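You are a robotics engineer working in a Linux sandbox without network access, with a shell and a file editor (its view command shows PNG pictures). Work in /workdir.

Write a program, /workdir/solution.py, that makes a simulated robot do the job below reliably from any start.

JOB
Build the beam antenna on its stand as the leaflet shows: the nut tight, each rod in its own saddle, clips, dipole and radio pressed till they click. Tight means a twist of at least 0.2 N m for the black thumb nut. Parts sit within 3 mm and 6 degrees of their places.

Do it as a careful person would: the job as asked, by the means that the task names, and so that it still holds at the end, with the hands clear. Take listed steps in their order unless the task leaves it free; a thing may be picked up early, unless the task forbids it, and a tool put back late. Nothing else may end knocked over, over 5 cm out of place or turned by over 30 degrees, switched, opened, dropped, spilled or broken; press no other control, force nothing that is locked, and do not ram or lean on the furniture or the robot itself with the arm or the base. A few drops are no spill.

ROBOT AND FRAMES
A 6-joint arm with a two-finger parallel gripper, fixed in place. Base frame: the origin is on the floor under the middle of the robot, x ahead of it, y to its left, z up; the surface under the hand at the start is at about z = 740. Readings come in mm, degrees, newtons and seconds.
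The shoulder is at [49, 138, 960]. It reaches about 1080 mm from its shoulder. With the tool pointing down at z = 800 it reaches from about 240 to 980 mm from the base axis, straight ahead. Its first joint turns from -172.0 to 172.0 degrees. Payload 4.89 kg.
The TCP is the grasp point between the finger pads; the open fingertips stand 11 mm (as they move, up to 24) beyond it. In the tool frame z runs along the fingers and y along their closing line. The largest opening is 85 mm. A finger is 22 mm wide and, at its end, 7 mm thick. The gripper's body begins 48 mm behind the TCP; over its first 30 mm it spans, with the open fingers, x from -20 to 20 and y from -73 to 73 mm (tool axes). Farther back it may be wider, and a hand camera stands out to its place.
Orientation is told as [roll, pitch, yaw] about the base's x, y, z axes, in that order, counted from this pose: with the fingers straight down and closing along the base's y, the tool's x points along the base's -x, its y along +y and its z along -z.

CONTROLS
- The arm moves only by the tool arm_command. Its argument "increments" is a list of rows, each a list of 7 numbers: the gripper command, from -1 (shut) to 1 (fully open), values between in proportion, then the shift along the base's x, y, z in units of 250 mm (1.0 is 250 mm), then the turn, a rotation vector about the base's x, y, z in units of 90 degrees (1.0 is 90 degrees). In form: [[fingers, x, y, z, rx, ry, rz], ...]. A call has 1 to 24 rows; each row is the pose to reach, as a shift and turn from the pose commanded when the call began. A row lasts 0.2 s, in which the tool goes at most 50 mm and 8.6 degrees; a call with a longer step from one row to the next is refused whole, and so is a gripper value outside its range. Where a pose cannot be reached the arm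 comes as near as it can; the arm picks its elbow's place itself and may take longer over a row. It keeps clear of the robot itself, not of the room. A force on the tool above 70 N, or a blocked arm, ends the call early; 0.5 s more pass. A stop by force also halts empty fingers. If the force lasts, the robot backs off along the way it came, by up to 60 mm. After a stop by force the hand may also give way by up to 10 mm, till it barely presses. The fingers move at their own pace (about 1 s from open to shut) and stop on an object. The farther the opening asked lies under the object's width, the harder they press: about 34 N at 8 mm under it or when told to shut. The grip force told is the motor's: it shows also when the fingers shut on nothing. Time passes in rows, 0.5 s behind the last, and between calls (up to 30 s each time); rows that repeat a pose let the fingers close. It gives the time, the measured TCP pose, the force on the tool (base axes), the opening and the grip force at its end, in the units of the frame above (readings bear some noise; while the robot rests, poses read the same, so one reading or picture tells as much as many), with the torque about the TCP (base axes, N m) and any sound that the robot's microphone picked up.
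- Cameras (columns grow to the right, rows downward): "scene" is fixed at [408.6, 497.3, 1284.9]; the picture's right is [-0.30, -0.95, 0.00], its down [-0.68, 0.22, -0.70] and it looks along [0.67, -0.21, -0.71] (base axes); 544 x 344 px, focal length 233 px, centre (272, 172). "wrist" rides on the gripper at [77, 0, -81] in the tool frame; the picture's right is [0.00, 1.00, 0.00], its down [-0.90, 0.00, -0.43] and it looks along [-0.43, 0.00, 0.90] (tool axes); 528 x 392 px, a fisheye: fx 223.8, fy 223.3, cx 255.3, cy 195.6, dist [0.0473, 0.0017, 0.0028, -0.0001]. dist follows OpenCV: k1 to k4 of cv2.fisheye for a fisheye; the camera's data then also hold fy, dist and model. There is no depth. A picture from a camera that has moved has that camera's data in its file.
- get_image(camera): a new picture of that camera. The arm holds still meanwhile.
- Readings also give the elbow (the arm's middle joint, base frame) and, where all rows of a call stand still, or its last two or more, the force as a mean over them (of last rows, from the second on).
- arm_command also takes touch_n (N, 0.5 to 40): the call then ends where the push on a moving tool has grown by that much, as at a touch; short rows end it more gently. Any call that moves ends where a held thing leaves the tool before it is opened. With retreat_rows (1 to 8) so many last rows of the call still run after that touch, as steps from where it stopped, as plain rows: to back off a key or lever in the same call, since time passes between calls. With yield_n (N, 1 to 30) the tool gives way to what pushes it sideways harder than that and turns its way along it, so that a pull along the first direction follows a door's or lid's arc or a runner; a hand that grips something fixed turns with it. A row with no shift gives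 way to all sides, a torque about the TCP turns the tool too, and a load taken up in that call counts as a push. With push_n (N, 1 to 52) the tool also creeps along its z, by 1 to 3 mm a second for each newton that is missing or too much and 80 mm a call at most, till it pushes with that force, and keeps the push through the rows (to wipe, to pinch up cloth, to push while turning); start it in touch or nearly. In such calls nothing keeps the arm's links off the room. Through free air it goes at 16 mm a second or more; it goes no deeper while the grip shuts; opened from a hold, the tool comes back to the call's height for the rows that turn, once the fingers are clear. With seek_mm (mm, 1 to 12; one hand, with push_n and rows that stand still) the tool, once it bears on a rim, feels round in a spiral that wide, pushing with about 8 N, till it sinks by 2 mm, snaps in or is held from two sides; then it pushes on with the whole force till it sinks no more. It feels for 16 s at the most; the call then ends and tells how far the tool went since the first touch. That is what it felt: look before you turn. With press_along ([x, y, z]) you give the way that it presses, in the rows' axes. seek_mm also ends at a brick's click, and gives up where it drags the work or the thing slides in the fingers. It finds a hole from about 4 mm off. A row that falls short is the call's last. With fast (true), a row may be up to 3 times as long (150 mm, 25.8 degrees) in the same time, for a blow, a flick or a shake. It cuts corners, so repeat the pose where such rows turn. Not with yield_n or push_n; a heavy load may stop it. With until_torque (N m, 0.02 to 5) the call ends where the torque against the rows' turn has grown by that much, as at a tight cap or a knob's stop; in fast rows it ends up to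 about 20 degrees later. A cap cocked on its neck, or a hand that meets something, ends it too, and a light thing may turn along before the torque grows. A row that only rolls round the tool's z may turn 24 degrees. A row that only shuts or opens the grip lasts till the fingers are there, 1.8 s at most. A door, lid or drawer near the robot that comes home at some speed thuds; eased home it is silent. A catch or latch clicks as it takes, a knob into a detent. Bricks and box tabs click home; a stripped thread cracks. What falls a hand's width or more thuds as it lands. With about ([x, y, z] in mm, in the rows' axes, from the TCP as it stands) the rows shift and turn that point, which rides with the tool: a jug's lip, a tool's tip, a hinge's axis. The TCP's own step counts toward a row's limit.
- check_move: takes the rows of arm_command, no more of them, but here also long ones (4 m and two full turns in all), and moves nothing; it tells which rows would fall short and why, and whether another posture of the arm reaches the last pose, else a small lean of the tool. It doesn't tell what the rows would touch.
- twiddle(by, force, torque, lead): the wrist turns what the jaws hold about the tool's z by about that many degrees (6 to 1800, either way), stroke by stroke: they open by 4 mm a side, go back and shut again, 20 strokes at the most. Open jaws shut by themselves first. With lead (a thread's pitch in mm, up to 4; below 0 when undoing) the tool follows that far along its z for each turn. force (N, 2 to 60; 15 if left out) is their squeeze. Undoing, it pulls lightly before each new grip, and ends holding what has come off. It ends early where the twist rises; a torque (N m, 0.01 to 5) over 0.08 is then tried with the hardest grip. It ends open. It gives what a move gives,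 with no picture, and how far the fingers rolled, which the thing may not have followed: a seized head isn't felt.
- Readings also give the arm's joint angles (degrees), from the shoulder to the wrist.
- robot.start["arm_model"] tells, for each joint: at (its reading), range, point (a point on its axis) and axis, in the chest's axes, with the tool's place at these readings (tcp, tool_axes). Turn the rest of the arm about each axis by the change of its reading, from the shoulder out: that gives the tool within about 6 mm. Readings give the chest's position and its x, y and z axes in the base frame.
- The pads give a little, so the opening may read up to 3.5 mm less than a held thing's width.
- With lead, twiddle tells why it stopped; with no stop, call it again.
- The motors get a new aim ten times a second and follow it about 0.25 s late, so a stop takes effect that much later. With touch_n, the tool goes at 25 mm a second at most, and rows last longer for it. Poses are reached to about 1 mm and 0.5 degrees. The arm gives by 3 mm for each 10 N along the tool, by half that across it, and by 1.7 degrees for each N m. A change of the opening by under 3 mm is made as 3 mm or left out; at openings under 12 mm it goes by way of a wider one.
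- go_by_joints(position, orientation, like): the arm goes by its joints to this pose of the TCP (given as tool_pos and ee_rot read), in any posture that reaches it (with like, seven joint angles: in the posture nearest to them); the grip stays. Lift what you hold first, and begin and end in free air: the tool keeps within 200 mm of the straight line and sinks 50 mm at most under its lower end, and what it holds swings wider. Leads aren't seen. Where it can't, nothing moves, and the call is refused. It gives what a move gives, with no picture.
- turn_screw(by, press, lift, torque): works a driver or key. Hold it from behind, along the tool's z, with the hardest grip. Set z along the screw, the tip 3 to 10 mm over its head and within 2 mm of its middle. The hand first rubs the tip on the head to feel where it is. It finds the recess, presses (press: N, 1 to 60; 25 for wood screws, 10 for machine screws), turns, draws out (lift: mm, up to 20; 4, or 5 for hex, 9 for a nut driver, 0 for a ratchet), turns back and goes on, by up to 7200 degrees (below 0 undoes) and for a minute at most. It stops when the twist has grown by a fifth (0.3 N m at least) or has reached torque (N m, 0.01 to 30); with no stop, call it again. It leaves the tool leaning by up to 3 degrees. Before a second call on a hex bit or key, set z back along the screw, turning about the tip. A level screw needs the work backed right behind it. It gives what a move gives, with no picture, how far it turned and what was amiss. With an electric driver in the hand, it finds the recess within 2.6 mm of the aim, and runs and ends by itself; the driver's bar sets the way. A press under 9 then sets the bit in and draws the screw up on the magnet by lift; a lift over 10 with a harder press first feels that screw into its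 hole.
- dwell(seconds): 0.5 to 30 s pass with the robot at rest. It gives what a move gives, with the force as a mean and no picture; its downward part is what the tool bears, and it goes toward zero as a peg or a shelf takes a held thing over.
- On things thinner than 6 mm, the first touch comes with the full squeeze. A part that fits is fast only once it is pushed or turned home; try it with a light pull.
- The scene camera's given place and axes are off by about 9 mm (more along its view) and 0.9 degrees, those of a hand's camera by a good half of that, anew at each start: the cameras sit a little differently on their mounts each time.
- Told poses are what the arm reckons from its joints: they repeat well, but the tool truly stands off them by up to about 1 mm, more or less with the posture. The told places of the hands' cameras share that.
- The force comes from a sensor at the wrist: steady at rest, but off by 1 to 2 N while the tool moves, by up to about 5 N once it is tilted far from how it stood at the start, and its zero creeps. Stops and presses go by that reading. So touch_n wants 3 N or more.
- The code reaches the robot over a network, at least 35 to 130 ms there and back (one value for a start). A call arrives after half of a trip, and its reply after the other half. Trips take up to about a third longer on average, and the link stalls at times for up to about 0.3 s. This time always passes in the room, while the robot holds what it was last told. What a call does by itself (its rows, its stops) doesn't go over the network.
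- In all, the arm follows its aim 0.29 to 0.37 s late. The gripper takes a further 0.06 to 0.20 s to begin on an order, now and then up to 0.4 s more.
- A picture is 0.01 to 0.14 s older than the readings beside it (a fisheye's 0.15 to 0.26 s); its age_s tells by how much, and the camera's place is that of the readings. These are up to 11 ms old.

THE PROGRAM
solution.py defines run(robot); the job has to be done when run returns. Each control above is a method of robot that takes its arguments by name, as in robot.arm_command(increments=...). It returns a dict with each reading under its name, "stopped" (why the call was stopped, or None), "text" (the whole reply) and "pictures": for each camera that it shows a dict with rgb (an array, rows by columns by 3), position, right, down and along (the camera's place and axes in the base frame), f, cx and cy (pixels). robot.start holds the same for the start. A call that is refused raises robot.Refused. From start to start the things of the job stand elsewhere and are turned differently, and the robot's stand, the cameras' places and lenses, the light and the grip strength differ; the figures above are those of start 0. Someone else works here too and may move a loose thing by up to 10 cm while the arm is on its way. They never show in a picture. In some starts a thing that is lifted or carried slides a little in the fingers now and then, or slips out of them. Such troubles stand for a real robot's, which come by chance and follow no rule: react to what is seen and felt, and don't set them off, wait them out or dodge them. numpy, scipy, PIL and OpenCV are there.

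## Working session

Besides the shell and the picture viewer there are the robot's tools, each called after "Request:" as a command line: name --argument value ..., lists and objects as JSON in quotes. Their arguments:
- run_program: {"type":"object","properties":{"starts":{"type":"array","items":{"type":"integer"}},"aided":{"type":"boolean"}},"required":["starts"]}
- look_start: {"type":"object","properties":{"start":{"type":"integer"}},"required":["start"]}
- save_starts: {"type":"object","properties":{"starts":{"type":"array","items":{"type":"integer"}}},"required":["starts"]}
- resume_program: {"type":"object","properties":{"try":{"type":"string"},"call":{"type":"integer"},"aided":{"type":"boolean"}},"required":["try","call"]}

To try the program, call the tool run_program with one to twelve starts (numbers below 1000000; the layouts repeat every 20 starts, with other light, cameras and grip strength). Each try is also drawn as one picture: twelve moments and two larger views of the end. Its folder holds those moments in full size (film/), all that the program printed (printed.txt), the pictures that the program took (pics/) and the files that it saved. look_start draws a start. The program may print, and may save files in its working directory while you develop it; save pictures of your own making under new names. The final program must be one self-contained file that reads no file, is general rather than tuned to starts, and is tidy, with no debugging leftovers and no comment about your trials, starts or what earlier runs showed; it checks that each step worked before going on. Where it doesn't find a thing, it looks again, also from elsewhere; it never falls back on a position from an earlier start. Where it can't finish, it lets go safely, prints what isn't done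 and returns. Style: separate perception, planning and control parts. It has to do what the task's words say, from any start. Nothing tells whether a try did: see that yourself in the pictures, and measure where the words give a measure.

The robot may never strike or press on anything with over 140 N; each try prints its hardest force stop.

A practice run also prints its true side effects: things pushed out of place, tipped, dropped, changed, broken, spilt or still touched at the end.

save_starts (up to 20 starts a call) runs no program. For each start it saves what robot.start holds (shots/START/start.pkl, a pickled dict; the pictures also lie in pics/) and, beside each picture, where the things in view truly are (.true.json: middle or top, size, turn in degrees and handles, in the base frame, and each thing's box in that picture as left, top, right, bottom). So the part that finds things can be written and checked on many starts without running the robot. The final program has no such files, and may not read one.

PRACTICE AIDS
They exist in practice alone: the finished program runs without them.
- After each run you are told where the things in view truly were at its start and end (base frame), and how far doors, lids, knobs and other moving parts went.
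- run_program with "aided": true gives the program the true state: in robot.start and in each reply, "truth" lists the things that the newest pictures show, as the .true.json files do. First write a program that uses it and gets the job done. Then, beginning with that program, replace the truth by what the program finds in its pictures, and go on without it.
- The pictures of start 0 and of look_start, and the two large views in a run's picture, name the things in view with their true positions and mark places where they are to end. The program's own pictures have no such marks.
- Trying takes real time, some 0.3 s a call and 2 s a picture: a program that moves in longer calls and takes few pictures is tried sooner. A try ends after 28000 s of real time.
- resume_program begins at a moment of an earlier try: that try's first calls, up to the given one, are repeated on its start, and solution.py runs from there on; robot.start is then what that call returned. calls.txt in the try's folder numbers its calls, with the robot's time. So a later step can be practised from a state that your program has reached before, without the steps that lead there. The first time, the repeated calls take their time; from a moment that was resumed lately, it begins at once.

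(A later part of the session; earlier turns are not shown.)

```bash
cd /workdir && cat src/42_calibrate.py src/43_tumbled.py src/44_scene.py
```

```text
# ----------------------------------------------------------------------------
# Perception: the stand, which also serves to find how the camera is mounted.
# ----------------------------------------------------------------------------

ANY_HEIGHT = np.array([20.0, 20.0, 10.0, 0.0, 0.0, 20.0])


def find_stand(view, middle, radius):
    """The stand's pose as one view shows it, whatever the mount's error; else None."""
    fits = [fit for fit in find(view, STAND, middle, radius, count=3, freedom=ANY_HEIGHT) if fit.good(0.75)]
    return fits[0].pose if fits else None


def fit_mount(views, poses):
    """Fits the mount's error and the stand together; poses are the stand's as each view shows it."""
    mount = views[0].mount
    stand = upright(*np.mean([pose[:2, 3] for pose in poses], axis=0), BENCH_Z, yaw_of(poses[0]))
    poses = [pose @ turn(z=180 * round((yaw_of(stand) - yaw_of(pose)) / 180)) for pose in poses]
    prior = 1 / np.array([50, 50, 1e-3, 1e-3, 1e-3, 50, 10, 10, 15, 1.5, 1.5, 1.5, 0.3]) ** 2
    for reach in (2.0, 2.5, 1.5, 1.5):
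        outlines = [Outline(view, STAND.solids, pose, reach) for view, pose in zip(views, poses)]
        found, sure = np.hstack([outline.edges(reach) for outline in outlines])
        weights, bias = edge_weights(found, sure, reach / 2), 0.0
        for _ in range(4):
            misses = found - bias - np.hstack([outline.across(stand) for outline in outlines])
            slopes = np.vstack([np.c_[o.slopes(stand), o.mount_slopes(stand), np.ones(o.count)]
                                for o in outlines])
            step = np.linalg.solve((slopes.T * weights) @ slopes + np.diag(prior),
                                   (slopes.T * weights) @ misses - prior * np.r_[np.zeros(6), mount.error, bias])
            stand, mount.error, bias = stand @ twist(step[:6]), mount.error + step[6:12], bias + step[12]
        poses = [stand] * len(views)
    return Fit(stand, float(np.mean(sure * (np.abs(misses) < 0.9))), len(found))


def pin_glint(views, stand):
    """How much the place of the locating pin stands out from the stand's dark head."""
    points = apply(stand, post(PIN_X, 0, (HEAD_Z + 2, HEAD_Z + 7), 2).skin(1))
    glint = 0.0
    for view in views:
        if view.shows(points, placed(STAND.solids[-1:], stand)).all():
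            levels = view.sample(view.project(points)[None])[0].mean(1)
            glint += levels.std() / (levels.mean() + 10)
    return glint


def toward_pin(views, stand):
    """The stand's pose with its x towards the locating pin."""
    return max(stand, stand @ turn(z=180), key=lambda pose: pin_glint(views, pose))



# ----------------------------------------------------------------------------
# Perception: finding a lost part, wherever and however it has come to lie.
# ----------------------------------------------------------------------------

LEVEL = np.array([5.0, 5.0, 5.0, 0.2, 0.2, 15.0])
ASKEW = np.array([5.0, 5.0, 5.0, 15.0, 15.0, 15.0])


def confusable(look, other):
    if look in COLOURS and other in COLOURS:
        return abs(wrap(COLOURS[look][0] - COLOURS[other][0])) < 26
    return look == other


class Stain:
    """Where a view shows a kind's colour that no known thing accounts for."""

    def __init__(self, view, kind, things):
        self.view = view
        colours = view.rgb / view.white
        size = int(45 * view.focal[0] / (view.eye[2] - BENCH_Z)) | 1
        if kind.look == "dark":
            level = colours.max(2)
            mask = (level < 0.6 * ndimage.grey_closing(level, size)) & (np.ptp(colours, axis=2) < 0.3 * level + 6)
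        else:
            mask = colour_score(colours, kind.look) > 0.5
            mask &= ~ndimage.grey_opening(mask, size)
        alike = [(tuple(s for s in solids if confusable(kind.look, s.look) and s.half[:2].min() < 25), pose)
                 for solids, pose in things]
        self.depths = np.where(view.clear & np.isinf(self._depths(alike)), self._depths(things), 0.0)
        self.away = ndimage.distance_transform_edt(~(mask & (self.depths > 0))) / view.focal[0]

    def _pixels(self, points):
        pixels = np.clip(np.rint(self.view.project(points)).astype(int), 0, np.array(self.view.clear.shape[::-1]) - 1)
        return pixels[..., 1], pixels[..., 0]

    def _depths(self, things):
        """For each pixel, how far off the nearest of some things is."""
        points = points_of(things)
        depths = np.full(self.view.clear.shape, np.inf)
        np.minimum.at(depths, self._pixels(points), np.linalg.norm(points - self.view.eye, axis=1))
        return ndimage.minimum_filter(depths, 5)

    def misses(self, points):
        """How far points lie beside the stain, up to 10 mm; NaN where they can't be seen."""
        pixels, far = self._pixels(points), np.linalg.norm(points - self.view.eye, axis=-1)
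        return np.where(self.depths[pixels] > far - 6, np.minimum(self.away[pixels] * far, 10), np.nan)


def stained(stains, places):
    """The points over some places that at least two views show within their stains, and hardly one beside it."""
    heights = BENCH_Z + np.arange(4, 115, 6)
    points = np.c_[np.repeat(places, len(heights), axis=0), np.tile(heights, len(places))]
    misses = np.array([stain.misses(points) for stain in stains])
    hits = (misses < 2.5).sum(0)
    return points[(hits >= 2) & (hits > 2 * (misses > 4).sum(0))]


def clusters(points, reach=70.0):
    """The places at which points crowd, the thickest crowd first."""
    while len(points) >= 4:
        tree = cKDTree(points)
        crowd = tree.query_ball_point(points, 14.0, return_length=True)
        if crowd.max() < 4:
            return
        middle = points[tree.query_ball_point(points[np.argmax(crowd)], reach)].mean(0)
        yield middle
        points = points[np.linalg.norm(points - points[np.argmax(crowd)], axis=1) > reach]


@lru_cache(maxsize=None)
def core_of(kind):
    """The middle of a kind's coloured solids, and points on them as seen from there."""
    points = surface_points(tuple(solid for solid in kind.solids if solid.look == kind.look))
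    middle = (points.min(0) + points.max(0)) / 2
    return shift(*middle), (points - middle)[np.linspace(0, len(points) - 1, 70).astype(int)]


@lru_cache(maxsize=None)
def turnings(kind):
    """The quarter turns about a part's core that each make it look different."""
    found = {}
    for vector in Rotation.create_group("O").as_rotvec(degrees=True):
        solids = placed(kind.solids, turn(*vector) @ inverse(core_of(kind)[0]))
        shape = frozenset(tuple(np.rint(np.r_[s.pose[:3, 3], np.abs(s.pose[:3, :3]) @ s.half] + 0.01)) for s in solids)
        found.setdefault(shape, turn(*vector))
    return list(found.values())


def stain_cost(stains, points, rotations, places):
    """For many poses of some points, how badly they miss the stains or sink into the bench."""
    world = np.einsum("nij,kj->nki", rotations, points) + places[:, None]
    misses = [np.nan_to_num(stain.misses(world), nan=1.5).mean(1) for stain in stains]
    return np.mean(misses, axis=0) + 0.3 * np.maximum(BENCH_Z - world[..., 2].min(1), 0)


def fill_stains(stains, kind, seeds, level):
    """The pose of a part's core that best lies within the stains, by a random search that narrows."""
    random, points = np.random.default_rng(0), core_of(kind)[1]
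    free = np.array([0, 0, 1] if level else [1, 1, 1])
    rotations = Rotation.from_rotvec(random.uniform(-math.pi, math.pi, (2400, 3)) * free).as_matrix()
    rotations = rotations @ random.choice([rest[:3, :3] for rest in kind.rests], len(rotations))
    places = random.choice(seeds, len(rotations)) - np.einsum("nij,nj->ni", rotations,
                                                              random.choice(points, len(rotations)))
    for size, kept in zip(np.geomspace(8, 0.4, 14), np.geomspace(100, 10, 14).astype(int)):
        best = np.repeat(np.argsort(stain_cost(stains, points, rotations, places))[:kept], 600 // kept)
        steps = random.normal(0, size, (len(best), 6))
        steps[::600 // kept] = 0
        rotations = Rotation.from_rotvec(steps[:, 3:] * free / np.abs(points).max()).as_matrix() @ rotations[best]
        places = places[best] + steps[:, :3] / 2
    pose = shift(*places[0])
    pose[:3, :3] = rotations[0]
    return pose


def squared(kind, pose):
    """Takes the meaningless spin out of a round part's pose, so that one of its cross axes lies level."""
    x, y, z = pose[2, :3]
    if kind in RODS.values():
        return pose @ turn(y=math.degrees(math.atan2(x, z)))
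    return pose if kind.period else pose @ turn(z=math.degrees(math.atan2(y, x)))


def fit_tumbled(views, kind, point, things, screens):
    """Fits a part that lies in any way near a point; the fit's share is less if nothing would bear it."""
    stains = [Stain(view, kind, things) for view in views]
    middle, core = core_of(kind)
    steps = np.arange(-60, 61, 3.0)
    seeds = stained(stains, point[:2] + np.stack(np.meshgrid(steps, steps), -1).reshape(-1, 2))
    bearers, fits = cKDTree(points_of(things)), [Fit(None, 0.0, 0)]
    for freedom in (LEVEL, ASKEW) if len(seeds) else ():
        poses = fill_stains(stains, kind, seeds, freedom is LEVEL) @ np.array(turnings(kind))
        costs = stain_cost(stains, core, poses[:, :3, :3], poses[:, :3, 3])
        for pose in poses[costs < min(costs.min() + 1.2, 3.0)]:
            fit = fit_level(views, kind.solids, pose @ inverse(middle), 0, freedom, screens, pose[:3, 3])
            skin = apply(fit.pose, surface_points(tuple(kind.solids)))
            gap = min(skin[:, 2].min() - BENCH_Z, max(bearers.query(skin)[0].min() - 1.0, 0))
            doubt = 0.04 * np.clip(abs(gap) - 1.2, 0, 6) + 0.03 * (freedom is ASKEW)
            fits.append(Fit(squared(kind, fit.pose), fit.share - doubt, fit.count))
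    return max(fits, key=lambda fit: fit.share * (fit.count >= 40))

# ----------------------------------------------------------------------------
# Perception: what is known about the bench.
# ----------------------------------------------------------------------------

@dataclass(eq=False)
class Part:
    kind: Kind
    seat: np.ndarray         # its place on the boom
    pose: np.ndarray = None  # None while its place isn't known
    mounted: bool = False    # it sits on its seat,
    fast: bool = False       # and is pressed or screwed home


def lookalikes(kind, pose):
    """The poses in which a part looks just the same."""
    period = kind.period or 30
    return [pose @ turn(z=yaw) for yaw in np.arange(0, 360, period)]


class Bench:
    """A map of where the bench has been seen bare."""

    CELL = 4.0
    RADIUS = 700.0

    def __init__(self, middle):
        self.corner = middle - self.RADIUS
        self.bare = self._room = self._open = False

    def add(self, overviews):
        votes = np.array([Plan(view, self.corner + self.RADIUS, self.RADIUS, self.CELL).bare() for view in overviews])
        self.bare |= np.nansum(votes, axis=0) > 0.6 * np.maximum(np.isfinite(votes).sum(0), 1)
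        patches = ndimage.label(ndimage.binary_opening(self.bare, iterations=3))[0]
        bench = patches == np.argmax(np.bincount(patches.ravel())[1:]) + 1
        self._room = ndimage.distance_transform_edt(bench) * self.CELL
        spread = ndimage.distance_transform_edt(~bench) * self.CELL < 80
        self._open = ndimage.distance_transform_edt(spread) * self.CELL >= 80

    def _at(self, chart, points):
        cells = np.clip(np.rint((points[..., :2] - self.corner) / self.CELL).astype(int), 0, len(chart) - 1)
        return chart[cells[..., 1], cells[..., 0]]

    def room(self, points):
        """How far points are from anything but bare bench."""
        return self._at(self._room, points)

    def spots(self):
        """Places with bare bench all round them."""
        return self.corner + 4 * self.CELL * np.argwhere(self._room[::4, ::4] > 35)[:, ::-1]

    def under(self, points):
        """Which points have the bench under them, with no more than small things on it."""
        return self._at(self._open, points)

    def open_at(self, solids):
        """Whether solids keep clear of big things that, like the leaflet, lean back from where they stand."""
        points = np.vstack([solid.skin(40) for solid in solids])
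        return self.under(points - np.outer(points[:, 2] - BENCH_Z, (0.36, 0, 0))).all()


class Scene:
    """The stand, the parts and what else stands on the bench."""

    def __init__(self):
        self.stand = None
        self.parts = [Part(kind, seat) for kind, seat in SEATS]
        self.boom = self.parts[0]
        self.fixtures = {}
        self.mirages = []        # (kind, pose) of things that were seen, but weren't there
        self.lost_at = []        # where parts were last known to be
        self.bench = None

    def goal(self, part):
        """Where a part is to end."""
        base = self.boom.pose if self.boom.mounted else self.stand @ shift(z=HEAD_Z)
        return base @ part.seat

    def things(self, without=()):
        """(solids, pose) of all that is known to stand about."""
        return ([(STAND.solids, self.stand), *self.fixtures.values()]
                + [(part.kind.solids, part.pose) for part in self.parts
                   if part.pose is not None and part not in without])

    def screens(self, without, point, radius=120.0):
        """The solids round a point that may hide a part there."""
        solids = [solid for shape, pose in self.things(without) for solid in placed(shape, pose)]
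        return [solid for solid in solids if solid.gap(point) < radius]

    def missing(self):
        return [part for part in self.parts if part.pose is None]

    def _vacant(self, kind, pose):
        """Whether no known thing, and nothing mistaken before, takes up this place."""
        core = apply(pose, kind.solids[0].pose[:3, 3])
        taken = [(STAND.solids, self.stand)] + [(p.kind.solids, p.pose) for p in self.parts if p.pose is not None]
        return (all(solid.gap(core) > 5 for shape, at in taken for solid in placed(shape, at))
                and all(other is not kind or distance(pose, at) > 10 for other, at in self.mirages))

    def lose(self, part, last_pose):
        self.lost_at = [last_pose[:2, 3]]
        part.pose, part.mounted, part.fast = None, False, False

    def search(self, views, overviews):
        """Looks in these views for the parts whose places aren't known."""
        kinds = dict.fromkeys(part.kind for part in self.missing())
        for kind in sorted(kinds, key=lambda kind: kind in (NUT, DIPOLE)):
            for view in views:
                wanted = [part for part in self.missing() if part.kind is kind]
                for part, pose in zip(wanted, self._sightings(view, kind, overviews) if wanted else ()):
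                    part.pose = pose
        self._note_fixtures()

    def _sightings(self, view, kind, overviews):
        """Poses at which a view shows a thing of this kind, and the other overviews agree."""
        fits = []
        for fit in find(view, kind, view.tool[:2, 3], 360, count=10 if kind in (CLIP, NUT) else 3):
            if fit.good(kind.proof - 0.15) and self._vacant(kind, fit.pose):
                screens = self.screens((), fit.pose[:3, 3])
                witnesses = [other for other in overviews if other is view or (
                    unit(other.eye - fit.pose[:3, 3])[2] > 0.65 and seen_share(other, kind, fit.pose, screens) > 0.7)]
                if len(witnesses) > 1:
                    fits.append(refine_pose(witnesses, kind.solids, fit.pose, freedom_of(kind, LYING), screens))
        for fit in sorted(fits, key=lambda fit: -fit.share):
            if fit.good(kind.proof - 0.1) and self._vacant(kind, fit.pose):
                yield fit.pose

    def _note_fixtures(self):
        """The rod rest and the radio's holder are known by the parts that lie on them."""
        rods = [part.pose for part in self.parts if part.kind in RODS.values() and part.pose is not None
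                and not part.mounted and part.pose[2, 3] > BENCH_Z + ROD_REST_Z - 4]
        if len(rods) == len(RODS):
            middle = np.mean([pose[:2, 3] for pose in rods], axis=0)
            self.fixtures["rest"] = ROD_REST, upright(*middle, BENCH_Z, yaw_of(rods[0]))
        radio = self.parts[-1]
        if radio.pose is not None and not radio.mounted and radio.pose[2, 3] > BENCH_Z + HOLDER_Z - 3:
            self.fixtures["holder"] = HOLDER, upright(*radio.pose[:2, 3], BENCH_Z)

    def refit(self, view, part):
        """Makes sure that a loose part lies about where it was; notes its exact place."""
        screens = self.screens([part], part.pose[:3, 3])
        fit = fit_lying([view], part.kind, part.pose, screens)
        if not fit.good(0.6) or colour_share(view, part.kind, fit.pose, screens) < 0.5:
            return False
        part.pose = fit.pose
        return True

    def seated(self, views, part):
        """Whether the views show a part on its seat."""
        goal = self.goal(part)
        fit = refine_pose(views, part.kind.solids, part.pose, freedom_of(part.kind, SEATED),
                          self.screens([part], goal[:3, 3], 250))
        return fit.good() and np.linalg.norm((fit.pose - goal)[:2, 3]) < 2.5

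    def refit_boom(self, views):
        """The boom has some play on the stand: notes how it is turned."""
        screens = self.screens([self.boom], self.boom.pose[:3, 3], 250)
        fit = refine_pose(views, BOOM.solids, self.boom.pose, (0.5, 0.5, 0.1, 0, 0, 2), screens)
        if fit.good():
            self.boom.pose = fit.pose

    def sighted_goal(self, view, part, goal, held):
        """A goal as a view from right above it shows it, which takes out the arm's own errors."""
        screens = placed(part.kind.solids, view.tool @ held)
        if part is self.boom:
            solids, base = STAND.solids, self.stand
        else:
            solids, base = BOOM.solids, self.boom.pose
            screens += self.screens([part, self.boom], goal[:3, 3], 250)
        fit = refine_pose([view], solids, base, (1, 1, 0.3, 0, 0, 0.3), screens)
        return fit.pose @ inverse(base) @ goal if fit.good() else goal


SEATED = np.array([1.5, 1.5, 0.5, 0.0, 0.0, 2.0])
SNUG = np.array([1.5, 0.3, 0.5, 0.2, 0.3, 0.5])
SLID = np.array([6.0, 0.4, 4.0, 0.3, 12.0, 0.5])


def fit_held(view, kind, held):
    """Fits a part between the fingers; held and the fit's pose are in the tool frame."""
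    pads = shift(z=finger_length(view.opening) - 6)
    shape = inverse(pads) @ held
    solids, start = placed(kind.solids, shape), view.tool @ pads
    fit = refine_pose([view], solids, start, SNUG)
    if not fit.good(0.8):
        moved = search_pose([view], solids, start, (7, 0, 5, 0, 12, 0))
        slid = refine_pose([view], solids, moved, SLID, anchor=start)
        fit = slid if slid.share > fit.share + 0.1 else fit
    return Fit(inverse(view.tool) @ fit.pose @ shape, fit.share, fit.count)
```

```bash
cd /workdir && cat src/50_reach.py src/51_grips.py src/52_planner.py
```

```text
# ----------------------------------------------------------------------------
# Planning: where the hand can go.
# ----------------------------------------------------------------------------

DOWN = turn(y=180)           # the tool's axes with the fingers straight down


def hand_at(x, y, z, yaw=0.0):
    return upright(x, y, z, yaw) @ DOWN


def near(a, b, length, angle):
    off = untwist(inverse(a) @ b)
    return np.linalg.norm(off[:3]) <= length and np.linalg.norm(off[3:]) <= angle


class Reach:
    """The limits that the arm's length and its wrist set to the hand."""

    def __init__(self, start):
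        model = start["arm_model"]
        points = np.array(model["point"]) + start["chest position"]
        across = np.array(model["axis"][1])
        flat = points - np.outer((points - points[0]) @ across, across)
        self.shoulder = points[0]
        self.side = (points[6] - points[0]) @ across
        self.length = np.linalg.norm(flat[3] - flat[1]) + np.linalg.norm(flat[4] - flat[3])
        self.link = abs((points[6] - points[5]) @ unit(model["axis"][5]))
        self.hand = abs((np.array(model["tcp"]) + start["chest position"] - points[5]) @ unit(model["axis"][6]))
        self.roll_limit = model["range"][6][1]

    def wrist(self, pose):
        """The wrist's frame for a tool pose: x along its link, y along the arm's level axes."""
        middle = pose[:3, 3] - self.hand * pose[:3, 2]
        x, y, _ = middle - self.shoulder
        swing = math.atan2(y, x) - math.asin(min(self.side / math.hypot(x, y), 1.0))
        across = np.array([-math.sin(swing), math.cos(swing), 0.0])
        link = unit(np.cross(pose[:3, 2], across))
        frame = shift(*middle)
        frame[:3, :3] = np.c_[link, across, np.cross(link, across)]
        return frame

    def wrist_solids(self):
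        return [block((-self.link - 50, 50), (-self.side - 55, 50), (-50, 50))]

    def posture(self, pose):
        """The first joint's angle, the wrist's roll, and how far the arm is stretched (1 at most)."""
        wrist = self.wrist(pose)
        link = wrist[:3, 0]
        roll = math.atan2(-pose[:3, 0] @ np.cross(pose[:3, 2], link), -pose[:3, 0] @ link)
        stretch = np.linalg.norm(apply(wrist, (-self.link, -self.side, 0)) - self.shoulder) / self.length
        return heading(wrist), math.degrees(roll), stretch

    def allows(self, pose):
        _, roll, stretch = self.posture(pose)
        return abs(roll) < self.roll_limit - 12 and 0.35 < stretch < 0.992

    def line(self, start, end, step, turn_step):
        """Poses along a straight line after start; the hand turns the way that the wrist can."""
        (swing, roll, _), (end_swing, end_roll, _) = self.posture(start), self.posture(end)
        guess = (end_swing - end_roll) - (swing - roll)
        spin = guess + wrap(heading(end) - heading(start) - guess)
        lean = untwist(inverse(start) @ turn(z=-spin) @ end)[3:]
        count = math.ceil(max(distance(start, end) / step, math.hypot(spin, *lean) / turn_step, 1))
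        poses = []
        for share in np.arange(1, count + 1) / count:
            poses.append(turn(z=share * spin) @ start @ turn(*share * lean))
            poses[-1][:3, 3] = start[:3, 3] + share * (end - start)[:3, 3]
        return poses


def heading(tool):
    """The hand's yaw, told by its closing line, which stays nearly level."""
    return math.degrees(math.atan2(-tool[0, 1], tool[1, 1]))


def slant(tool):
    """How far the fingers are from pointing straight down."""
    return 180 - lean_of(tool)



# ----------------------------------------------------------------------------
# Planning: how the parts can be gripped.
# ----------------------------------------------------------------------------

@dataclass(frozen=True)
class Pinch:
    """A pair of faces by which a part can be taken."""
    point: tuple
    closing: float           # 0 closes along the part's y, 90 along its x
    width: float
    depths: tuple            # how far past the point the fingertips may go: down, sideways and up
    cost: float = 0.0
    swing: float = 180.0     # the hand may come from so far round the closing line

    def tool(self, flip, tilt):
        """The tool's pose in the part's frame, swung by tilt about the closing line.

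        The fingertips stop short of the sides that they point to, for on these the part may stand.
        """
        way = np.array([math.sin(math.radians(tilt)), math.cos(math.radians(tilt))])
        depths = np.array([self.depths[1], self.depths[0 if way[1] > 0 else 2]]) - 11 * np.abs(way[::-1])
        facing = np.abs(way) > 0.45
        tip = np.sign(way) * depths if facing.all() else way * depths[facing] / np.abs(way[facing])
        return (shift(*self.point) @ turn(z=self.closing + flip) @ DOWN @ shift(tip[0], 0, tip[1])
                @ turn(y=tilt) @ shift(z=-finger_length(self.width)))


MAKESHIFT = 5.0              # a pinch that costs so much serves only to shift a part or turn it over
PINCHES = {
    BOOM: ([Pinch((x, 0, 9), 0, 20, (6, 14, 0), abs(x) / 6) for x in (0, 12, -12)]
           + [Pinch((SADDLE_X[colour], 0, 20), 90, 28, (3.5, 8, 0), MAKESHIFT) for colour in ("green", "yellow")]),
    NUT: [Pinch((0, 0, 9), 0, 28, (4, 12, 3))],
    CLIP: [Pinch((0, 0, 8), 0, 16, (3, 12, 3)), Pinch((0, 0, 8), 90, 28, (4, 6, 3), 2, 15),
           Pinch((0, 0, 6.5), 90, 28, (4.5, 6, 4.5), MAKESHIFT)],
    DIPOLE: ([Pinch((0, 0, 11), 90, 34, (6, 12, 6))]
             + [Pinch((x, 0, 10), 0, 28, (8, 6, 8), MAKESHIFT) for x in (11, -11)]),
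    RADIO: [Pinch((0, 0, 24), 0, 20, (7, 8, 10)), Pinch((0, 0, 36), 0, 20, (8, 8, 3), MAKESHIFT),
            Pinch((0, 0, 8), 0, 20, (3, 8, 10), MAKESHIFT)],
    **{rod: [Pinch((0, side * y, 0), 90, width, (4, 14, 4), cost) for side in (1, -1) for y, width, cost in
             ((23.5, 12, 0), (30, 12, 2), (16, 12, MAKESHIFT), (8, 12, MAKESHIFT), (48, 6, MAKESHIFT + 3))]
       for rod in RODS.values()},
}


class Clutter:
    """All that stands in the way, as points."""

    def __init__(self, things):
        self.points = points_of(things)

    def room(self, solids, poses, enough=12.0):
        """The least gap that solids leave to the clutter at these poses, up to `enough`."""
        middles = np.array([solid.pose[:3, 3] for solid in solids])
        spans = np.array([np.abs(solid.pose[:3, :3]) @ solid.half for solid in solids]) + enough
        least = enough
        for pose in poses:
            local = apply(inverse(pose), self.points)
            local = local[((local > (middles - spans).min(0)) & (local < (middles + spans).max(0))).all(1)]
            for solid in solids if len(local) else ():
                least = min(least, solid.gap(local).min())
            if least < 0:
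                break
        return least


@lru_cache(maxsize=None)
def grips_of(kind, swing, makeshift=False):
    """(pinch, the tool in the part's frame) for the grips that are swung no further than this."""
    part = Clutter([(kind.solids, shift())])
    grips = [(pinch, pinch.tool(flip, tilt)) for pinch in PINCHES[kind] if makeshift or pinch.cost < MAKESHIFT
             for flip in (0, 180) for tilt in range(-165, 181, 15) if abs(tilt) <= min(swing, pinch.swing)]
    return [(pinch, grip) for pinch, grip in grips if part.room(hand_solids(pinch.width + 4), [grip]) > 1.0]


# ----------------------------------------------------------------------------
# Planning: picks, paths and parking places.
# ----------------------------------------------------------------------------

NUT_STROKE = 76.0            # longer strokes would sweep the fingers into the saddles


@dataclass
class Transfer:
    """How a part goes from where it lies to a goal."""
    pinch: Pinch
    grip: np.ndarray         # the tool in the part's frame
    source: np.ndarray       # the part's pose, or one of its lookalikes
    opening: float           # the fingers' opening as they come in
    back: float              # the hand comes in along its axis from so far back
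    cost: float
    goal: np.ndarray = None


def backed(tool, length):
    return tool @ shift(z=-length)


class Planner:
    """Chooses grips and ways that the arm can manage without touching anything."""

    LOOK_BACK = 50.0         # the hand looks at a part from so far behind its grip
    LET_GO = 7.0             # it opens by so much to let go
    SLANT = 64.0             # and slants by so much at most

    def __init__(self, reach, scene):
        self.reach, self.scene = reach, scene
        self.shunned = []    # the tool's poses at which a grip has failed

    def _arm_fits(self, clutter, tool):
        """Whether the arm reaches a pose with its wrist clear of the bench and all on it."""
        if slant(tool) > self.SLANT or not self.reach.allows(tool):
            return False
        if slant(tool) < 20:
            return True
        wrist, solids = self.reach.wrist(tool), self.reach.wrist_solids()
        leans_out = tool[:2, 2] @ unit(tool[:2, 3]) < -0.3
        return (lowest(solids, wrist) > BENCH_Z + 25 and clutter.room(solids, [wrist]) > 10 and
                (not leans_out or self.scene.bench.open_at(placed(hand_solids(0), tool) + placed(solids, wrist))))

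    def hand_room(self, clutter, tool, width, opening):
        """The least gap round the hand as it comes in along its axis and shuts."""
        way = [backed(tool, length) for length in (0, 12, 25, self.LOOK_BACK)]
        if not (self._arm_fits(clutter, tool) and self._arm_fits(clutter, way[-1])
                and min(lowest(hand_solids(gap), tool) for gap in (width, opening)) > BENCH_Z + 1.0):
            return -1.0
        room = clutter.room(hand_solids(opening), way)
        return min(room, clutter.room(hand_solids(width), [tool])) if room > 0 else room

    def awkwardness(self, tool):
        """Favours an upright hand, and a wrist near its middle, which keeps the camera on the robot's side."""
        return (self.reach.posture(tool)[1] / 90) ** 2 + slant(tool) / 8

    def _way_out(self, clutter, kind, tool, grip, opening):
        """How far the hand must draw back with a part till the way up is clear; None if it never is."""
        solids = hand_solids(opening) + placed(kind.solids, inverse(grip))
        for back in (self.LOOK_BACK, 80.0, 110.0, 140.0):
            door = backed(tool, back)
            way = [backed(tool, length) for length in np.arange(25, back, 15)]
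            if not self._arm_fits(clutter, door) or clutter.room(solids, way) < 2:
                return None
            if clutter.room(solids, [raised(door, height) for height in range(0, 100, 15)]) >= 4:
                return back
        return None

    def picks(self, kind, pose, clutter, grips, least=2.0):
        """Yields the ways to take a part that lies at a pose, as transfers without a goal."""
        for source, (pinch, grip) in itertools.product(lookalikes(kind, pose), grips):
            tool = source @ grip
            for spare in (16.0, 9.0):
                opening = pinch.width + spare
                room = self.hand_room(clutter, tool, pinch.width, opening)
                back = room >= least and self._way_out(clutter, kind, tool, grip, opening)
                if back:
                    cost = (pinch.cost + self.awkwardness(tool) + 6 / room + 8 / spare
                            + 10 * sum(near(tool, old, 6, 10) for old in self.shunned))
                    yield Transfer(pinch, grip, source, opening, back, cost)
                    break

    def _transfer(self, picks, goals, clutter):
        """The best of the picks by which a part can be brought to one of the goals, or None."""
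        best = None
        for way in sorted(picks, key=lambda way: way.cost):
            for goal in goals if best is None or way.cost < best.cost else ():
                tool, width = goal @ way.grip, way.pinch.width
                room = self.hand_room(clutter, tool, width, width + self.LET_GO)
                cost = way.cost + self.awkwardness(tool) + 6 / max(room, 1e-3)
                descent = [raised(tool, height) for height in range(20, 100, 15)]
                if room >= 0.5 and (best is None or cost < best.cost) and clutter.room(hand_solids(width), descent) > 2:
                    best = replace(way, goal=goal, cost=cost)
        return best

    def mounting(self, part, swing):
        """The way to bring a part straight to its seat, with the grip swung no further than this; else None."""
        goal, clutter = self.scene.goal(part), Clutter(self.scene.things([part]))
        goals = lookalikes(part.kind, goal)
        if part.kind is NUT:
            goals, swing = [goal @ turn(z=yaw + NUT_STROKE / 2) for yaw in (0, 180)], 0
        return self._transfer(self.picks(part.kind, part.pose, clutter, grips_of(part.kind, swing)), goals, clutter)

    def can_let_go(self, clutter, kind, tool, width):
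        """Whether the hand may go to a pose with a part and open there; the nut it must hold straight."""
        straight = kind is not NUT or slant(tool) < 4
        return straight and self.hand_room(clutter, tool, width, width + self.LET_GO) >= 0

    def nut_grip(self, seat, yaw):
        """The tool's pose round the seated nut, turned by yaw from straight across the boom."""
        return min((seat @ turn(z=yaw) @ grip for _, grip in grips_of(NUT, 0)), key=self.awkwardness)

    def pushing(self, part, height):
        """The tool's pose with the shut fingertips on top of a seated part, or None."""
        clutter = Clutter(self.scene.things([part]))
        top = self.scene.goal(part) @ shift(z=height)
        tools = [top @ turn(z=yaw) @ DOWN @ turn(y=tilt) @ shift(11 * np.sign(tilt), 0, -finger_length(0))
                 for tilt in (0, 15, -15, 30, -30) for yaw in (0, 90, 180, 270)]
        return min((tool for tool in tools if self.hand_room(clutter, tool, 0.0, 0.0) >= 1),
                   key=self.awkwardness, default=None)

    def shut_in(self):
        """The loose parts that couldn't be taken in their turn, with the earlier ones mounted."""
        scene, found = self.scene, []
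        for turn_number, part in enumerate(scene.parts):
            if not part.mounted and part.pose is not None and part is not scene.boom:
                earlier = scene.parts[:turn_number]
                clutter = Clutter(scene.things([part, *earlier]) + [(p.kind.solids, scene.goal(p)) for p in earlier])
                if not any(self.picks(part.kind, part.pose, clutter, next_grips(part.kind, part.pose), least=3.0)):
                    found.append(part)
        return found

    def _free_places(self, part, rest):
        """Places on the bare bench, the nearest first: for each, the poses in which a part is easy to take."""
        scene, kind = self.scene, part.kind
        clutter = Clutter(scene.things([part]) + [(p.kind.solids, scene.goal(p)) for p in scene.parts])
        crowd = cKDTree(clutter.points[:, :2])
        outline = surface_points(tuple(kind.solids))[::7]
        tried = [np.full(2, np.inf)]
        for spot in sorted(scene.bench.spots(), key=lambda spot: np.linalg.norm(spot - part.pose[:2, 3])):
            if np.linalg.norm(tried - spot, axis=1).min() < 45:
                continue
            poses = [upright(*spot, BENCH_Z, heading(part.pose) + yaw) @ rest for yaw in range(0, 360, 45)]
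            poses = [pose for pose in poses for points in [apply(pose, outline)[:, :2]]
                     if scene.bench.room(points).min() > 20 and crowd.query(points)[0].min() > 32]
            if poses:
                tried.append(spot)
                yield [pose for pose in poses if any(self.picks(kind, pose, clutter, next_grips(kind, pose), 8.0))]

    def parking(self, part):
        """The way to bring a part to a free place on the bench, as upright as may be; else None."""
        kind, clutter = part.kind, Clutter(self.scene.things([part]))
        for grips in (next_grips(kind, part.pose), grips_of(kind, 180, True)):
            picks = list(self.picks(kind, part.pose, clutter, grips))
            for rest in kind.rests:
                fitting = [way for way in picks if slant(rest @ way.grip) < self.SLANT]
                for poses in itertools.islice(self._free_places(part, rest), 10 if fitting else 0):
                    way = self._transfer(fitting, poses, clutter)
                    if way:
                        return way
        return None

    def route(self, start, end, solids, clutter):
        """Corners of a way up, across and down on which the solids, riding on the tool, keep clear."""
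        floor = BENCH_Z + 170 if max(slant(start), slant(end)) > 20 else BENCH_Z
        for height in np.arange(max(start[2, 3], end[2, 3], floor), BENCH_Z + 330, 12.0):
            over_start, over_end = (raised(pose, height - pose[2, 3]) for pose in (start, end))
            across = self.reach.line(over_start, over_end, 14.0, 6.0)
            if lowest(solids, over_start) > BENCH_Z + 12 and clutter.room(solids, across) >= 12:
                break
        return over_start, over_end, end


def next_grips(kind, pose):
    """The grips that bring a part nearer to its seat: from above if it is upright, else those that turn it."""
    swing = max(15 * round(lean_of(pose) / 15) - 30, 0)
    return grips_of(kind, swing, swing > 0)
```

```bash
cd /workdir && cat src/60_arm.py src/62_survey.py src/64_hand.py src/70_job.py
```

```text
# ----------------------------------------------------------------------------
# Control: moving the arm.
# ----------------------------------------------------------------------------

class Setback(Exception):
    """A step didn't go as planned; it may be tried again."""


def tool_pose(reply):
    pose = shift(*reply["tool_pos"])
    pose[:3, :3] = Rotation.from_euler("xyz", reply["ee_rot"], degrees=True).as_matrix()
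    return pose @ DOWN


class Arm:
    """The robot's controls in terms of poses."""

    ROWS = 20
    GIVE = 0.3               # mm that the arm gives for each newton along the tool

    def __init__(self, robot, mount):
        self.robot, self.mount = robot, mount
        self.reach = Reach(robot.start)
        self.asked_opening = FULL_OPENING
        self.clicks = 0
        self._note(robot.start)
        self.aim = self.pose     # the pose that the motors were last given

    def _note(self, reply):
        self.pose, self.opening = tool_pose(reply), reply["width"]
        self.force = np.array(reply["contact_force"], float)
        self.stop = reply.get("stopped") or ""
        heard = [line for line in reply.get("text", "").splitlines() if line.startswith("heard")]
        self.clicks += any("snap" in line or "click" in line for line in heard)

    def _call(self, control, **arguments):
        try:
            reply = control(**arguments)
        except self.robot.Refused as refusal:
            raise Setback(f"a move was refused ({refusal})") from refusal
        self._note(reply)
        if not self.stop and "out of reach" in reply["text"]:
            self.stop = "out of reach"

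    def _row(self, pose, opening):
        rotation = untwist(pose @ inverse(self.aim))[3:]
        fingers = float(np.clip(2 * opening / FULL_OPENING - 1, -1, 1))
        return [fingers, *((pose - self.aim)[:3, 3] / 250).tolist(), *(rotation / 90).tolist()]

    def follow(self, poses, openings=None, **options):
        """Runs through poses, a row each; tells whether nothing stopped the arm."""
        steps = list(zip(poses, openings or [self.asked_opening] * len(poses)))
        for first in range(0, len(steps), self.ROWS):
            batch = steps[first:first + self.ROWS]
            self._call(self.robot.arm_command, increments=[self._row(*step) for step in batch], **options)
            self.aim, self.asked_opening = batch[-1]
            if self.stop:
                self.aim = self.pose
                return False
        return True

    def _legs(self, corners, step, turn_step):
        return [pose for start, end in zip((self.aim, *corners), corners)
                for pose in self.reach.line(start, end, step, turn_step)]

    def travel(self, *corners, pace=36.0):
        """Goes through free air by straight legs."""
        poses = self._legs(corners, pace, 7.0)
        arrived = self.follow(poses + poses[-1:] * 2) and near(self.pose, self.aim, 4.0, 2.0)
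        trust = 0.3 if near(self.pose, self.aim, 1.2, 0.8) else 1.0
        self.aim = self.aim @ twist(trust * untwist(inverse(self.aim) @ self.pose))
        if not arrived:
            raise Setback(self.stop or "the arm didn't get where it was sent")

    def feel(self, *corners, force=5.0, pace=4.0):
        """Goes slowly by straight legs; tells whether it touched something on the way."""
        return not self.follow(self._legs(corners, pace, 3.0), touch_n=force)

    def set_opening(self, opening):
        self.follow([self.aim], [opening])

    def press(self, force, rows=6, **options):
        """Pushes straight down with a force."""
        if self.follow([self.aim] * rows, push_n=force, press_along=[0.0, 0.0, -1.0], **options):
            self.aim = raised(self.aim, (self.pose - self.aim)[2, 3] - self.GIVE * self.force[2])

    def rolling(self, angle, sink=0.0):
        """Rows that roll the tool about its own axis, as it sinks along it."""
        count = math.ceil(abs(angle) / 20)
        return [self.aim @ upright(0, 0, sink * k / count, angle * k / count) for k in range(1, count + 1)]

    def twiddle(self, **options):
        self._call(self.robot.twiddle, **options)
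        self.aim, self.asked_opening = self.pose, self.opening

    def look(self):
        picture = self.robot.get_image(camera="wrist")["pictures"]["wrist"]
        return View(picture, self.mount, self.pose, self.opening)


# ----------------------------------------------------------------------------
# Control: carrying the camera about.
# ----------------------------------------------------------------------------

OVERVIEW_Z = BENCH_Z + 310
SWEEP = ((570, 0), (570, 400), (780, 330), (780, 0), (440, 220), (640, -220), (600, 580), (860, 170))
CALIBRATION = ((-90, 210, 80), (-90, 120, 0), (0, 120, 0), (90, 120, 0), (90, 210, 80), (0, 230, -110))


class Surveyor:
    """Takes the pictures from which the scene is known."""

    def __init__(self, arm, scene):
        self.arm, self.scene = arm, scene
        self.rounds = 0

    def look_from(self, x, y, z, yaw=0.0):
        """Looks down from as near to a place as the arm reaches."""
        arm = self.arm
        spots = (hand_at(x * share, y * share, z, yaw) for share in np.arange(1.0, 0.5, -0.02))
        target = next(filter(arm.reach.allows, spots), hand_at(*SWEEP[0], z))
        height = max(z, arm.aim[2, 3])
        arm.travel(*(raised(pose, height - pose[2, 3]) for pose in (arm.aim, target)), target, pace=45)
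        return arm.look()

    def _viewpoints(self):
        """Places to look from: round the last known place of a lost part, then over the whole bench."""
        close = [spot + offset for spot in self.scene.lost_at for offset in ((-90, -90), (-90, 90), (40, 0))]
        offset = 45 * np.array([math.sin(2 * self.rounds), math.sin(3 * self.rounds)])
        return [*close, *(SWEEP + offset)]

    def survey(self):
        """Looks over the bench till the stand and all loose parts are found, or all of it is seen."""
        scene, overviews, searched = self.scene, [], 0
        viewpoints = self._viewpoints()
        self.rounds += 1
        for spot in viewpoints:
            overviews.append(self.look_from(*spot, OVERVIEW_Z))
            if scene.stand is None and len(overviews) >= 4:
                self._calibrate(overviews)
            if scene.stand is not None and len(overviews) >= 2:
                scene.search(overviews[searched:], overviews)
                searched = len(overviews)
                if not scene.missing():
                    break
        if scene.stand is None:
            raise Setback("the stand isn't to be seen")
        scene.bench = scene.bench or Bench(scene.stand[:2, 3])
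        scene.bench.add(overviews)
        if scene.missing():
            scene.mirages.clear()

    def _calibrate(self, overviews):
        """Looks at the stand from several sides and heights, to learn its place and the camera's."""
        sightings = [(view, find_stand(view, view.tool[:2, 3], 380)) for view in overviews]
        sightings = [(view, pose) for view, pose in sightings if pose is not None]
        if not sightings:
            return
        views = [view for view, _ in sightings]
        stand = fit_mount(views, [pose for _, pose in sightings]).pose
        for yaw, height, aside in CALIBRATION:
            self.arm.travel(hand_at(*stand[:2, 3], BENCH_Z + height, yaw) @ shift(-35, aside), pace=45)
            view = self.arm.look()
            pose = find_stand(view, stand[:2, 3], 80)
            if pose is not None:
                poses = [stand] * len(views) + [pose]
                views.append(view)
                stand = fit_mount(views, poses).pose
        if len(views) >= 5:
            self.scene.stand = toward_pin(views, stand)

    def antenna_views(self):
        """Pictures from above both halves of the boom."""
        places = apply(self.scene.goal(self.scene.boom), [(-95, 0, 0), (95, 0, 0)])
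        return [self.look_from(x - 50, y, BENCH_Z + 200) for x, y, _ in places]


# ----------------------------------------------------------------------------
# Control: taking, carrying and letting go.
# ----------------------------------------------------------------------------

class Hand:
    """The gripper and what it holds."""

    def __init__(self, arm, scene, planner):
        self.arm, self.scene, self.planner = arm, scene, planner
        self.part = None     # the part in the hand,
        self.held = None     # its pose in the tool frame,
        self.width = None    # its width between the fingers,
        self.refuge = None   # and a pose at which it can be set down

    def clutter(self):
        return Clutter(self.scene.things([self.part]))

    def tool_for(self, pose):
        """The tool's pose that brings the held part to a pose."""
        return pose @ inverse(self.held)

    def gap(self, pose):
        """How far the held part stands above a pose."""
        return (self.arm.pose @ self.held - pose)[2, 3]

    def grips(self):
        return self.arm.opening > self.arm.asked_opening + 2.5 and "left the tool" not in self.arm.stop

    def go(self, target):
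        """Takes the hand, with what it holds, to a pose by a clear way."""
        solids = hand_solids(self.arm.opening)
        if self.part:
            solids += placed(self.part.kind.solids, self.held)
        self.arm.travel(*self.planner.route(self.arm.aim, target, solids, self.clutter()))

    def pick(self, part, way, refuge=None):
        """Takes a part up, after a last look at it."""
        arm, scene = self.arm, self.scene
        part.pose = way.source
        planned = way.source @ way.grip
        arm.set_opening(way.opening)
        self.go(backed(planned, way.back))
        trouble = self._grasp(part, way)
        if trouble:
            arm.set_opening(way.opening)
            arm.travel(backed(planned, way.back), pace=15)
            self.planner.shunned.append(planned)
            scene.lose(part, way.source)
            raise Setback(f"the {part.kind.name} {trouble}")
        tool = part.pose @ way.grip
        miss = (inverse(tool) @ arm.pose)[:3, 3] * (1, 0, 1)
        self.part, self.held, self.width = part, inverse(way.grip @ shift(*miss)), way.pinch.width
        self.refuge = part.pose if refuge is None else refuge
        if arm.feel(backed(arm.aim, 16), force=12) or not self.grips():
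            raise Setback(f"the {part.kind.name} didn't come up")
        if angle_between(tool[:3, 2], -UP) > 5:
            arm.travel(backed(tool, way.back), pace=15)

    def _grasp(self, part, way):
        """Shuts the fingers on a part; tells what went wrong, if anything."""
        arm = self.arm
        if way.back > Planner.LOOK_BACK:
            arm.travel(backed(part.pose @ way.grip, Planner.LOOK_BACK), pace=15)
        if not self.scene.refit(arm.look(), part):
            self.scene.mirages.append((part.kind, part.pose))
            return "isn't where it was seen"
        tool = part.pose @ way.grip
        if arm.feel(backed(tool, 25), tool):
            return "can't be reached: something is in the way"
        arm.set_opening(way.pinch.width - 10)
        return "isn't between the fingers" if abs(arm.opening - way.pinch.width + 1.0) > 3.0 else None

    def look_at_held(self):
        """Takes a picture and notes from it how the part now sits between the fingers."""
        view = self.arm.look()
        fit = fit_held(view, self.part.kind, self.held)
        if not (self.grips() and fit.good(0.45, 10)):
            raise Setback(f"the {self.part.kind.name} doesn't sit right in the fingers")
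        self.held = fit.pose
        return view

    def let_go(self, pose):
        arm = self.arm
        self.part.pose, self.part = pose, None
        arm.set_opening(self.width + Planner.LET_GO)
        arm.travel(backed(arm.aim, 12), backed(arm.aim, Planner.LOOK_BACK), pace=15)

    def set_down(self):
        """Puts the held part on its refuge."""
        self.go(raised(self.tool_for(self.refuge), 20))
        fit = fit_held(self.arm.look(), self.part.kind, self.held)
        if fit.good(0.45, 10):
            self.held = fit.pose
        self.arm.travel(raised(self.tool_for(self.refuge), 12), pace=5)
        self.arm.feel(raised(self.tool_for(self.refuge), -3), force=3, pace=2)
        if not self.grips():
            raise Setback(f"the {self.part.kind.name} slipped out")
        self.let_go(self.refuge)

    def empty(self):
        """After a setback: sets down what the hand still holds, or notes that it has lost it."""
        if not self.part:
            return
        self.arm.set_opening(self.width - 10)
        if self.grips():
            self.set_down()
        else:
            self.scene.lose(self.part, self.arm.pose)
            self.part = None


# ----------------------------------------------------------------------------
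# Control: the job.
# ----------------------------------------------------------------------------

@dataclass(frozen=True)
class Joint:
    """How a part goes on to its seat; the heights are over the seat."""
    meets: float             # here it first meets the stud, pegs or hole
    entered: float           # below this, they have entered
    snap_top: float = 0.0    # for a part that clicks home: the height of its top


JOINTS = {BOOM: Joint(24.0, 3.0), NUT: Joint(8.0, 6.4), CLIP: Joint(7.0, 3.8, 13.0),
          DIPOLE: Joint(7.0, 4.0, DIPOLE_Z), RADIO: Joint(9.0, 5.5, 42.0),
          **{rod: Joint(12.0, 3.0) for rod in RODS.values()}}
NUT_PITCH = 1.0
NUT_STROKES = 60
NUT_TORQUE = 0.35
SETBACKS = 14


class Builder:
    """Puts the parts together in the leaflet's order."""

    def __init__(self, robot):
        self.arm = Arm(robot, Mount())
        self.scene = Scene()
        self.planner = Planner(self.arm.reach, self.scene)
        self.surveyor = Surveyor(self.arm, self.scene)
        self.hand = Hand(self.arm, self.scene, self.planner)

    def build(self):
        for _ in range(SETBACKS):
            try:
                self.hand.empty()
                self._work()
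                break
            except Setback as setback:
                print(f"Setback: {setback}.")
        self._stand_clear()
        undone = [part.kind.name for part in self.scene.parts if not part.fast]
        print("Not done: " + ", ".join(undone) + "." if undone else "The antenna is built.")

    def _work(self):
        """Does whatever is still to be done."""
        scene = self.scene
        if scene.missing():
            self.surveyor.survey()
        for part in self.planner.shut_in():
            self._park(part)
        for part in scene.parts:
            if part.pose is None:
                raise Setback(f"the {part.kind.name} isn't to be seen")
            if not part.mounted:
                self._mount(part)
            if not part.fast:
                self._tighten(part) if part.kind is NUT else self._push_home(part)
        self._inspect(scene.parts[1:])

    def _stand_clear(self):
        try:
            self.hand.empty()
            self.arm.travel(raised(self.arm.aim, max(OVERVIEW_Z - self.arm.aim[2, 3], 0)))
        except Setback as setback:
            print(f"Setback: {setback}.")

    def _inspect(self, parts):
        """Makes sure from above that parts sit on their seats."""
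        views = self.surveyor.antenna_views()
        astray = [part for part in parts if not self.scene.seated(views, part)]
        for part in astray:
            self.scene.lose(part, part.pose)
        if astray:
            raise Setback(f"the {astray[0].kind.name} isn't on its seat")

    def _park(self, part):
        """Moves a part to a free place, turning it towards upright; tells whether there was a way."""
        way = self.planner.parking(part)
        if way:
            self.hand.pick(part, way, refuge=way.goal)
            self.hand.set_down()
        return bool(way)

    def _way_to_seat(self, part):
        """Plans how a part gets to its seat; one that is shut in or has tumbled is first moved."""
        mounting = self.planner.mounting
        for _ in range(4):
            way = mounting(part, 0) or mounting(part, 60 if part.kind is RADIO else 15)
            if way or not self._park(part):
                break
        return way or mounting(part, 60)

    def _mount(self, part):
        """Brings a part to its seat and, if it is one that clicks, presses it home."""
        hand, joint = self.hand, JOINTS[part.kind]
        way = self._way_to_seat(part)
        if way is None:
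            self.scene.lose(part, part.pose)
            raise Setback(f"the {part.kind.name} can't be brought to its seat")
        hand.pick(part, way)
        clicks = self.arm.clicks
        if not any(self._lower(way.goal, joint) for _ in range(3)):
            raise Setback(f"the {part.kind.name} doesn't go on to its seat")
        rests = way.goal
        if part.kind is NUT:
            rests = raised(way.goal, hand.gap(way.goal))
            self.arm.press(4, rows=4)
            self.arm.follow(self.arm.rolling(NUT_STROKE), until_torque=0.1)
        elif joint.snap_top:
            self._press((18, 25, 31), clicks, self.arm.pose[2, 3] - hand.gap(way.goal) - 2.5)
        part.mounted = True
        part.fast = self.arm.clicks > clicks if joint.snap_top else part.kind is not NUT
        hand.let_go(rests)
        self._check(part)

    def _check(self, part):
        """Makes sure by a picture, or else by more of them, that a part sits on its seat."""
        view = self.arm.look()
        if not self.scene.seated([view], part):
            self._inspect([part])
        elif part.kind in (BOOM, NUT):
            self.scene.refit_boom([view])

    def _lower(self, goal, joint):
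        """Lines the held part up and lowers it; tells whether its stud, pegs or pin have entered."""
        arm, hand = self.arm, self.hand
        hand.go(hand.tool_for(raised(goal, joint.meets + 12)))
        view = hand.look_at_held()
        goal = self.scene.sighted_goal(view, hand.part, goal, hand.held)
        tool = hand.tool_for(goal)
        if not self.planner.can_let_go(hand.clutter(), hand.part.kind, tool, hand.width):
            raise Setback(f"the {hand.part.kind.name} has slid too far in the fingers")
        arm.travel(raised(tool, joint.meets + 3), pace=5)
        touched = arm.feel(raised(tool, -3), force=4, pace=2)
        if touched and hand.grips() and hand.gap(goal) > joint.entered and hand.part.kind not in RODS.values():
            arm.press(8, seek_mm=3)
        if not hand.grips():
            raise Setback(f"the {hand.part.kind.name} slipped out")
        return touched and hand.gap(goal) <= joint.entered

    def _press(self, forces, clicks, floor):
        """Presses harder and harder till a click is heard, or the hand has sunk to a floor."""
        arm = self.arm
        for force in forces:
            if arm.clicks > clicks or arm.pose[2, 3] < floor:
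                break
            arm.press(force, rows=8)
        arm.press(1.5, rows=5)

    def _push_home(self, part):
        """Presses a part that hasn't clicked yet with the tips of the shut fingers."""
        arm, joint = self.arm, JOINTS[part.kind]
        tool = self.planner.pushing(part, joint.snap_top)
        if tool is None:
            raise Setback(f"the {part.kind.name} can't be pressed")
        arm.set_opening(0.0)
        self.hand.go(raised(tool, joint.meets + 6))
        clicks = arm.clicks
        if arm.feel(raised(tool, -2), force=4, pace=2):
            self._press((25, 36, 46), clicks, tool[2, 3] - 2.5)
        home = arm.clicks > clicks or abs(arm.pose[2, 3] - tool[2, 3]) < 1.0
        arm.travel(raised(tool, 30), pace=15)
        arm.set_opening(FULL_OPENING / 2)
        self._check(part)
        if not home:
            raise Setback(f"the {part.kind.name} doesn't click")
        part.fast = True

    def _tighten(self, nut):
        """Runs the nut down in short strokes with a light grip, then tightens it."""
        arm, seat = self.arm, self.scene.goal(nut)
        width = PINCHES[NUT][0].width
        start = self.planner.nut_grip(seat, NUT_STROKE / 2)
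        height = (nut.pose - seat)[2, 3]
        lead = NUT_PITCH * NUT_STROKE / 360
        arm.set_opening(width + 6)
        self.hand.go(raised(start, height + 22))
        idle = arm.force
        if arm.feel(raised(start, height)):
            raise Setback("the fingers don't get round the nut")
        for _ in range(NUT_STROKES):
            resists = "torque" in arm.stop
            back = [arm.aim, *arm.rolling(wrap(heading(arm.aim) - heading(start))), raised(start, height)]
            arm.follow(back + back[-1:], [width + 6] * len(back) + [width - 5])
            if resists:
                arm.twiddle(by=NUT_STROKE, lead=NUT_PITCH, force=25, torque=NUT_TORQUE)
                nut.fast = "torque" in arm.stop
                if nut.fast:
                    break
            else:
                arm.follow(arm.rolling(NUT_STROKE, lead), until_torque=0.08)
                start = shift(*np.clip(0.05 * (arm.force - idle)[:2], -0.3, 0.3)) @ start
            height = max(height - lead, 0.0)
            nut.pose = raised(seat, height)
        arm.set_opening(width + 6)
        arm.travel(backed(arm.aim, 12), backed(arm.aim, Planner.LOOK_BACK), pace=15)
        if not nut.fast:
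            raise Setback("the nut doesn't get tight")
        nut.pose = seat
        self._check(nut)


def run(robot):
    Builder(robot).build()
```

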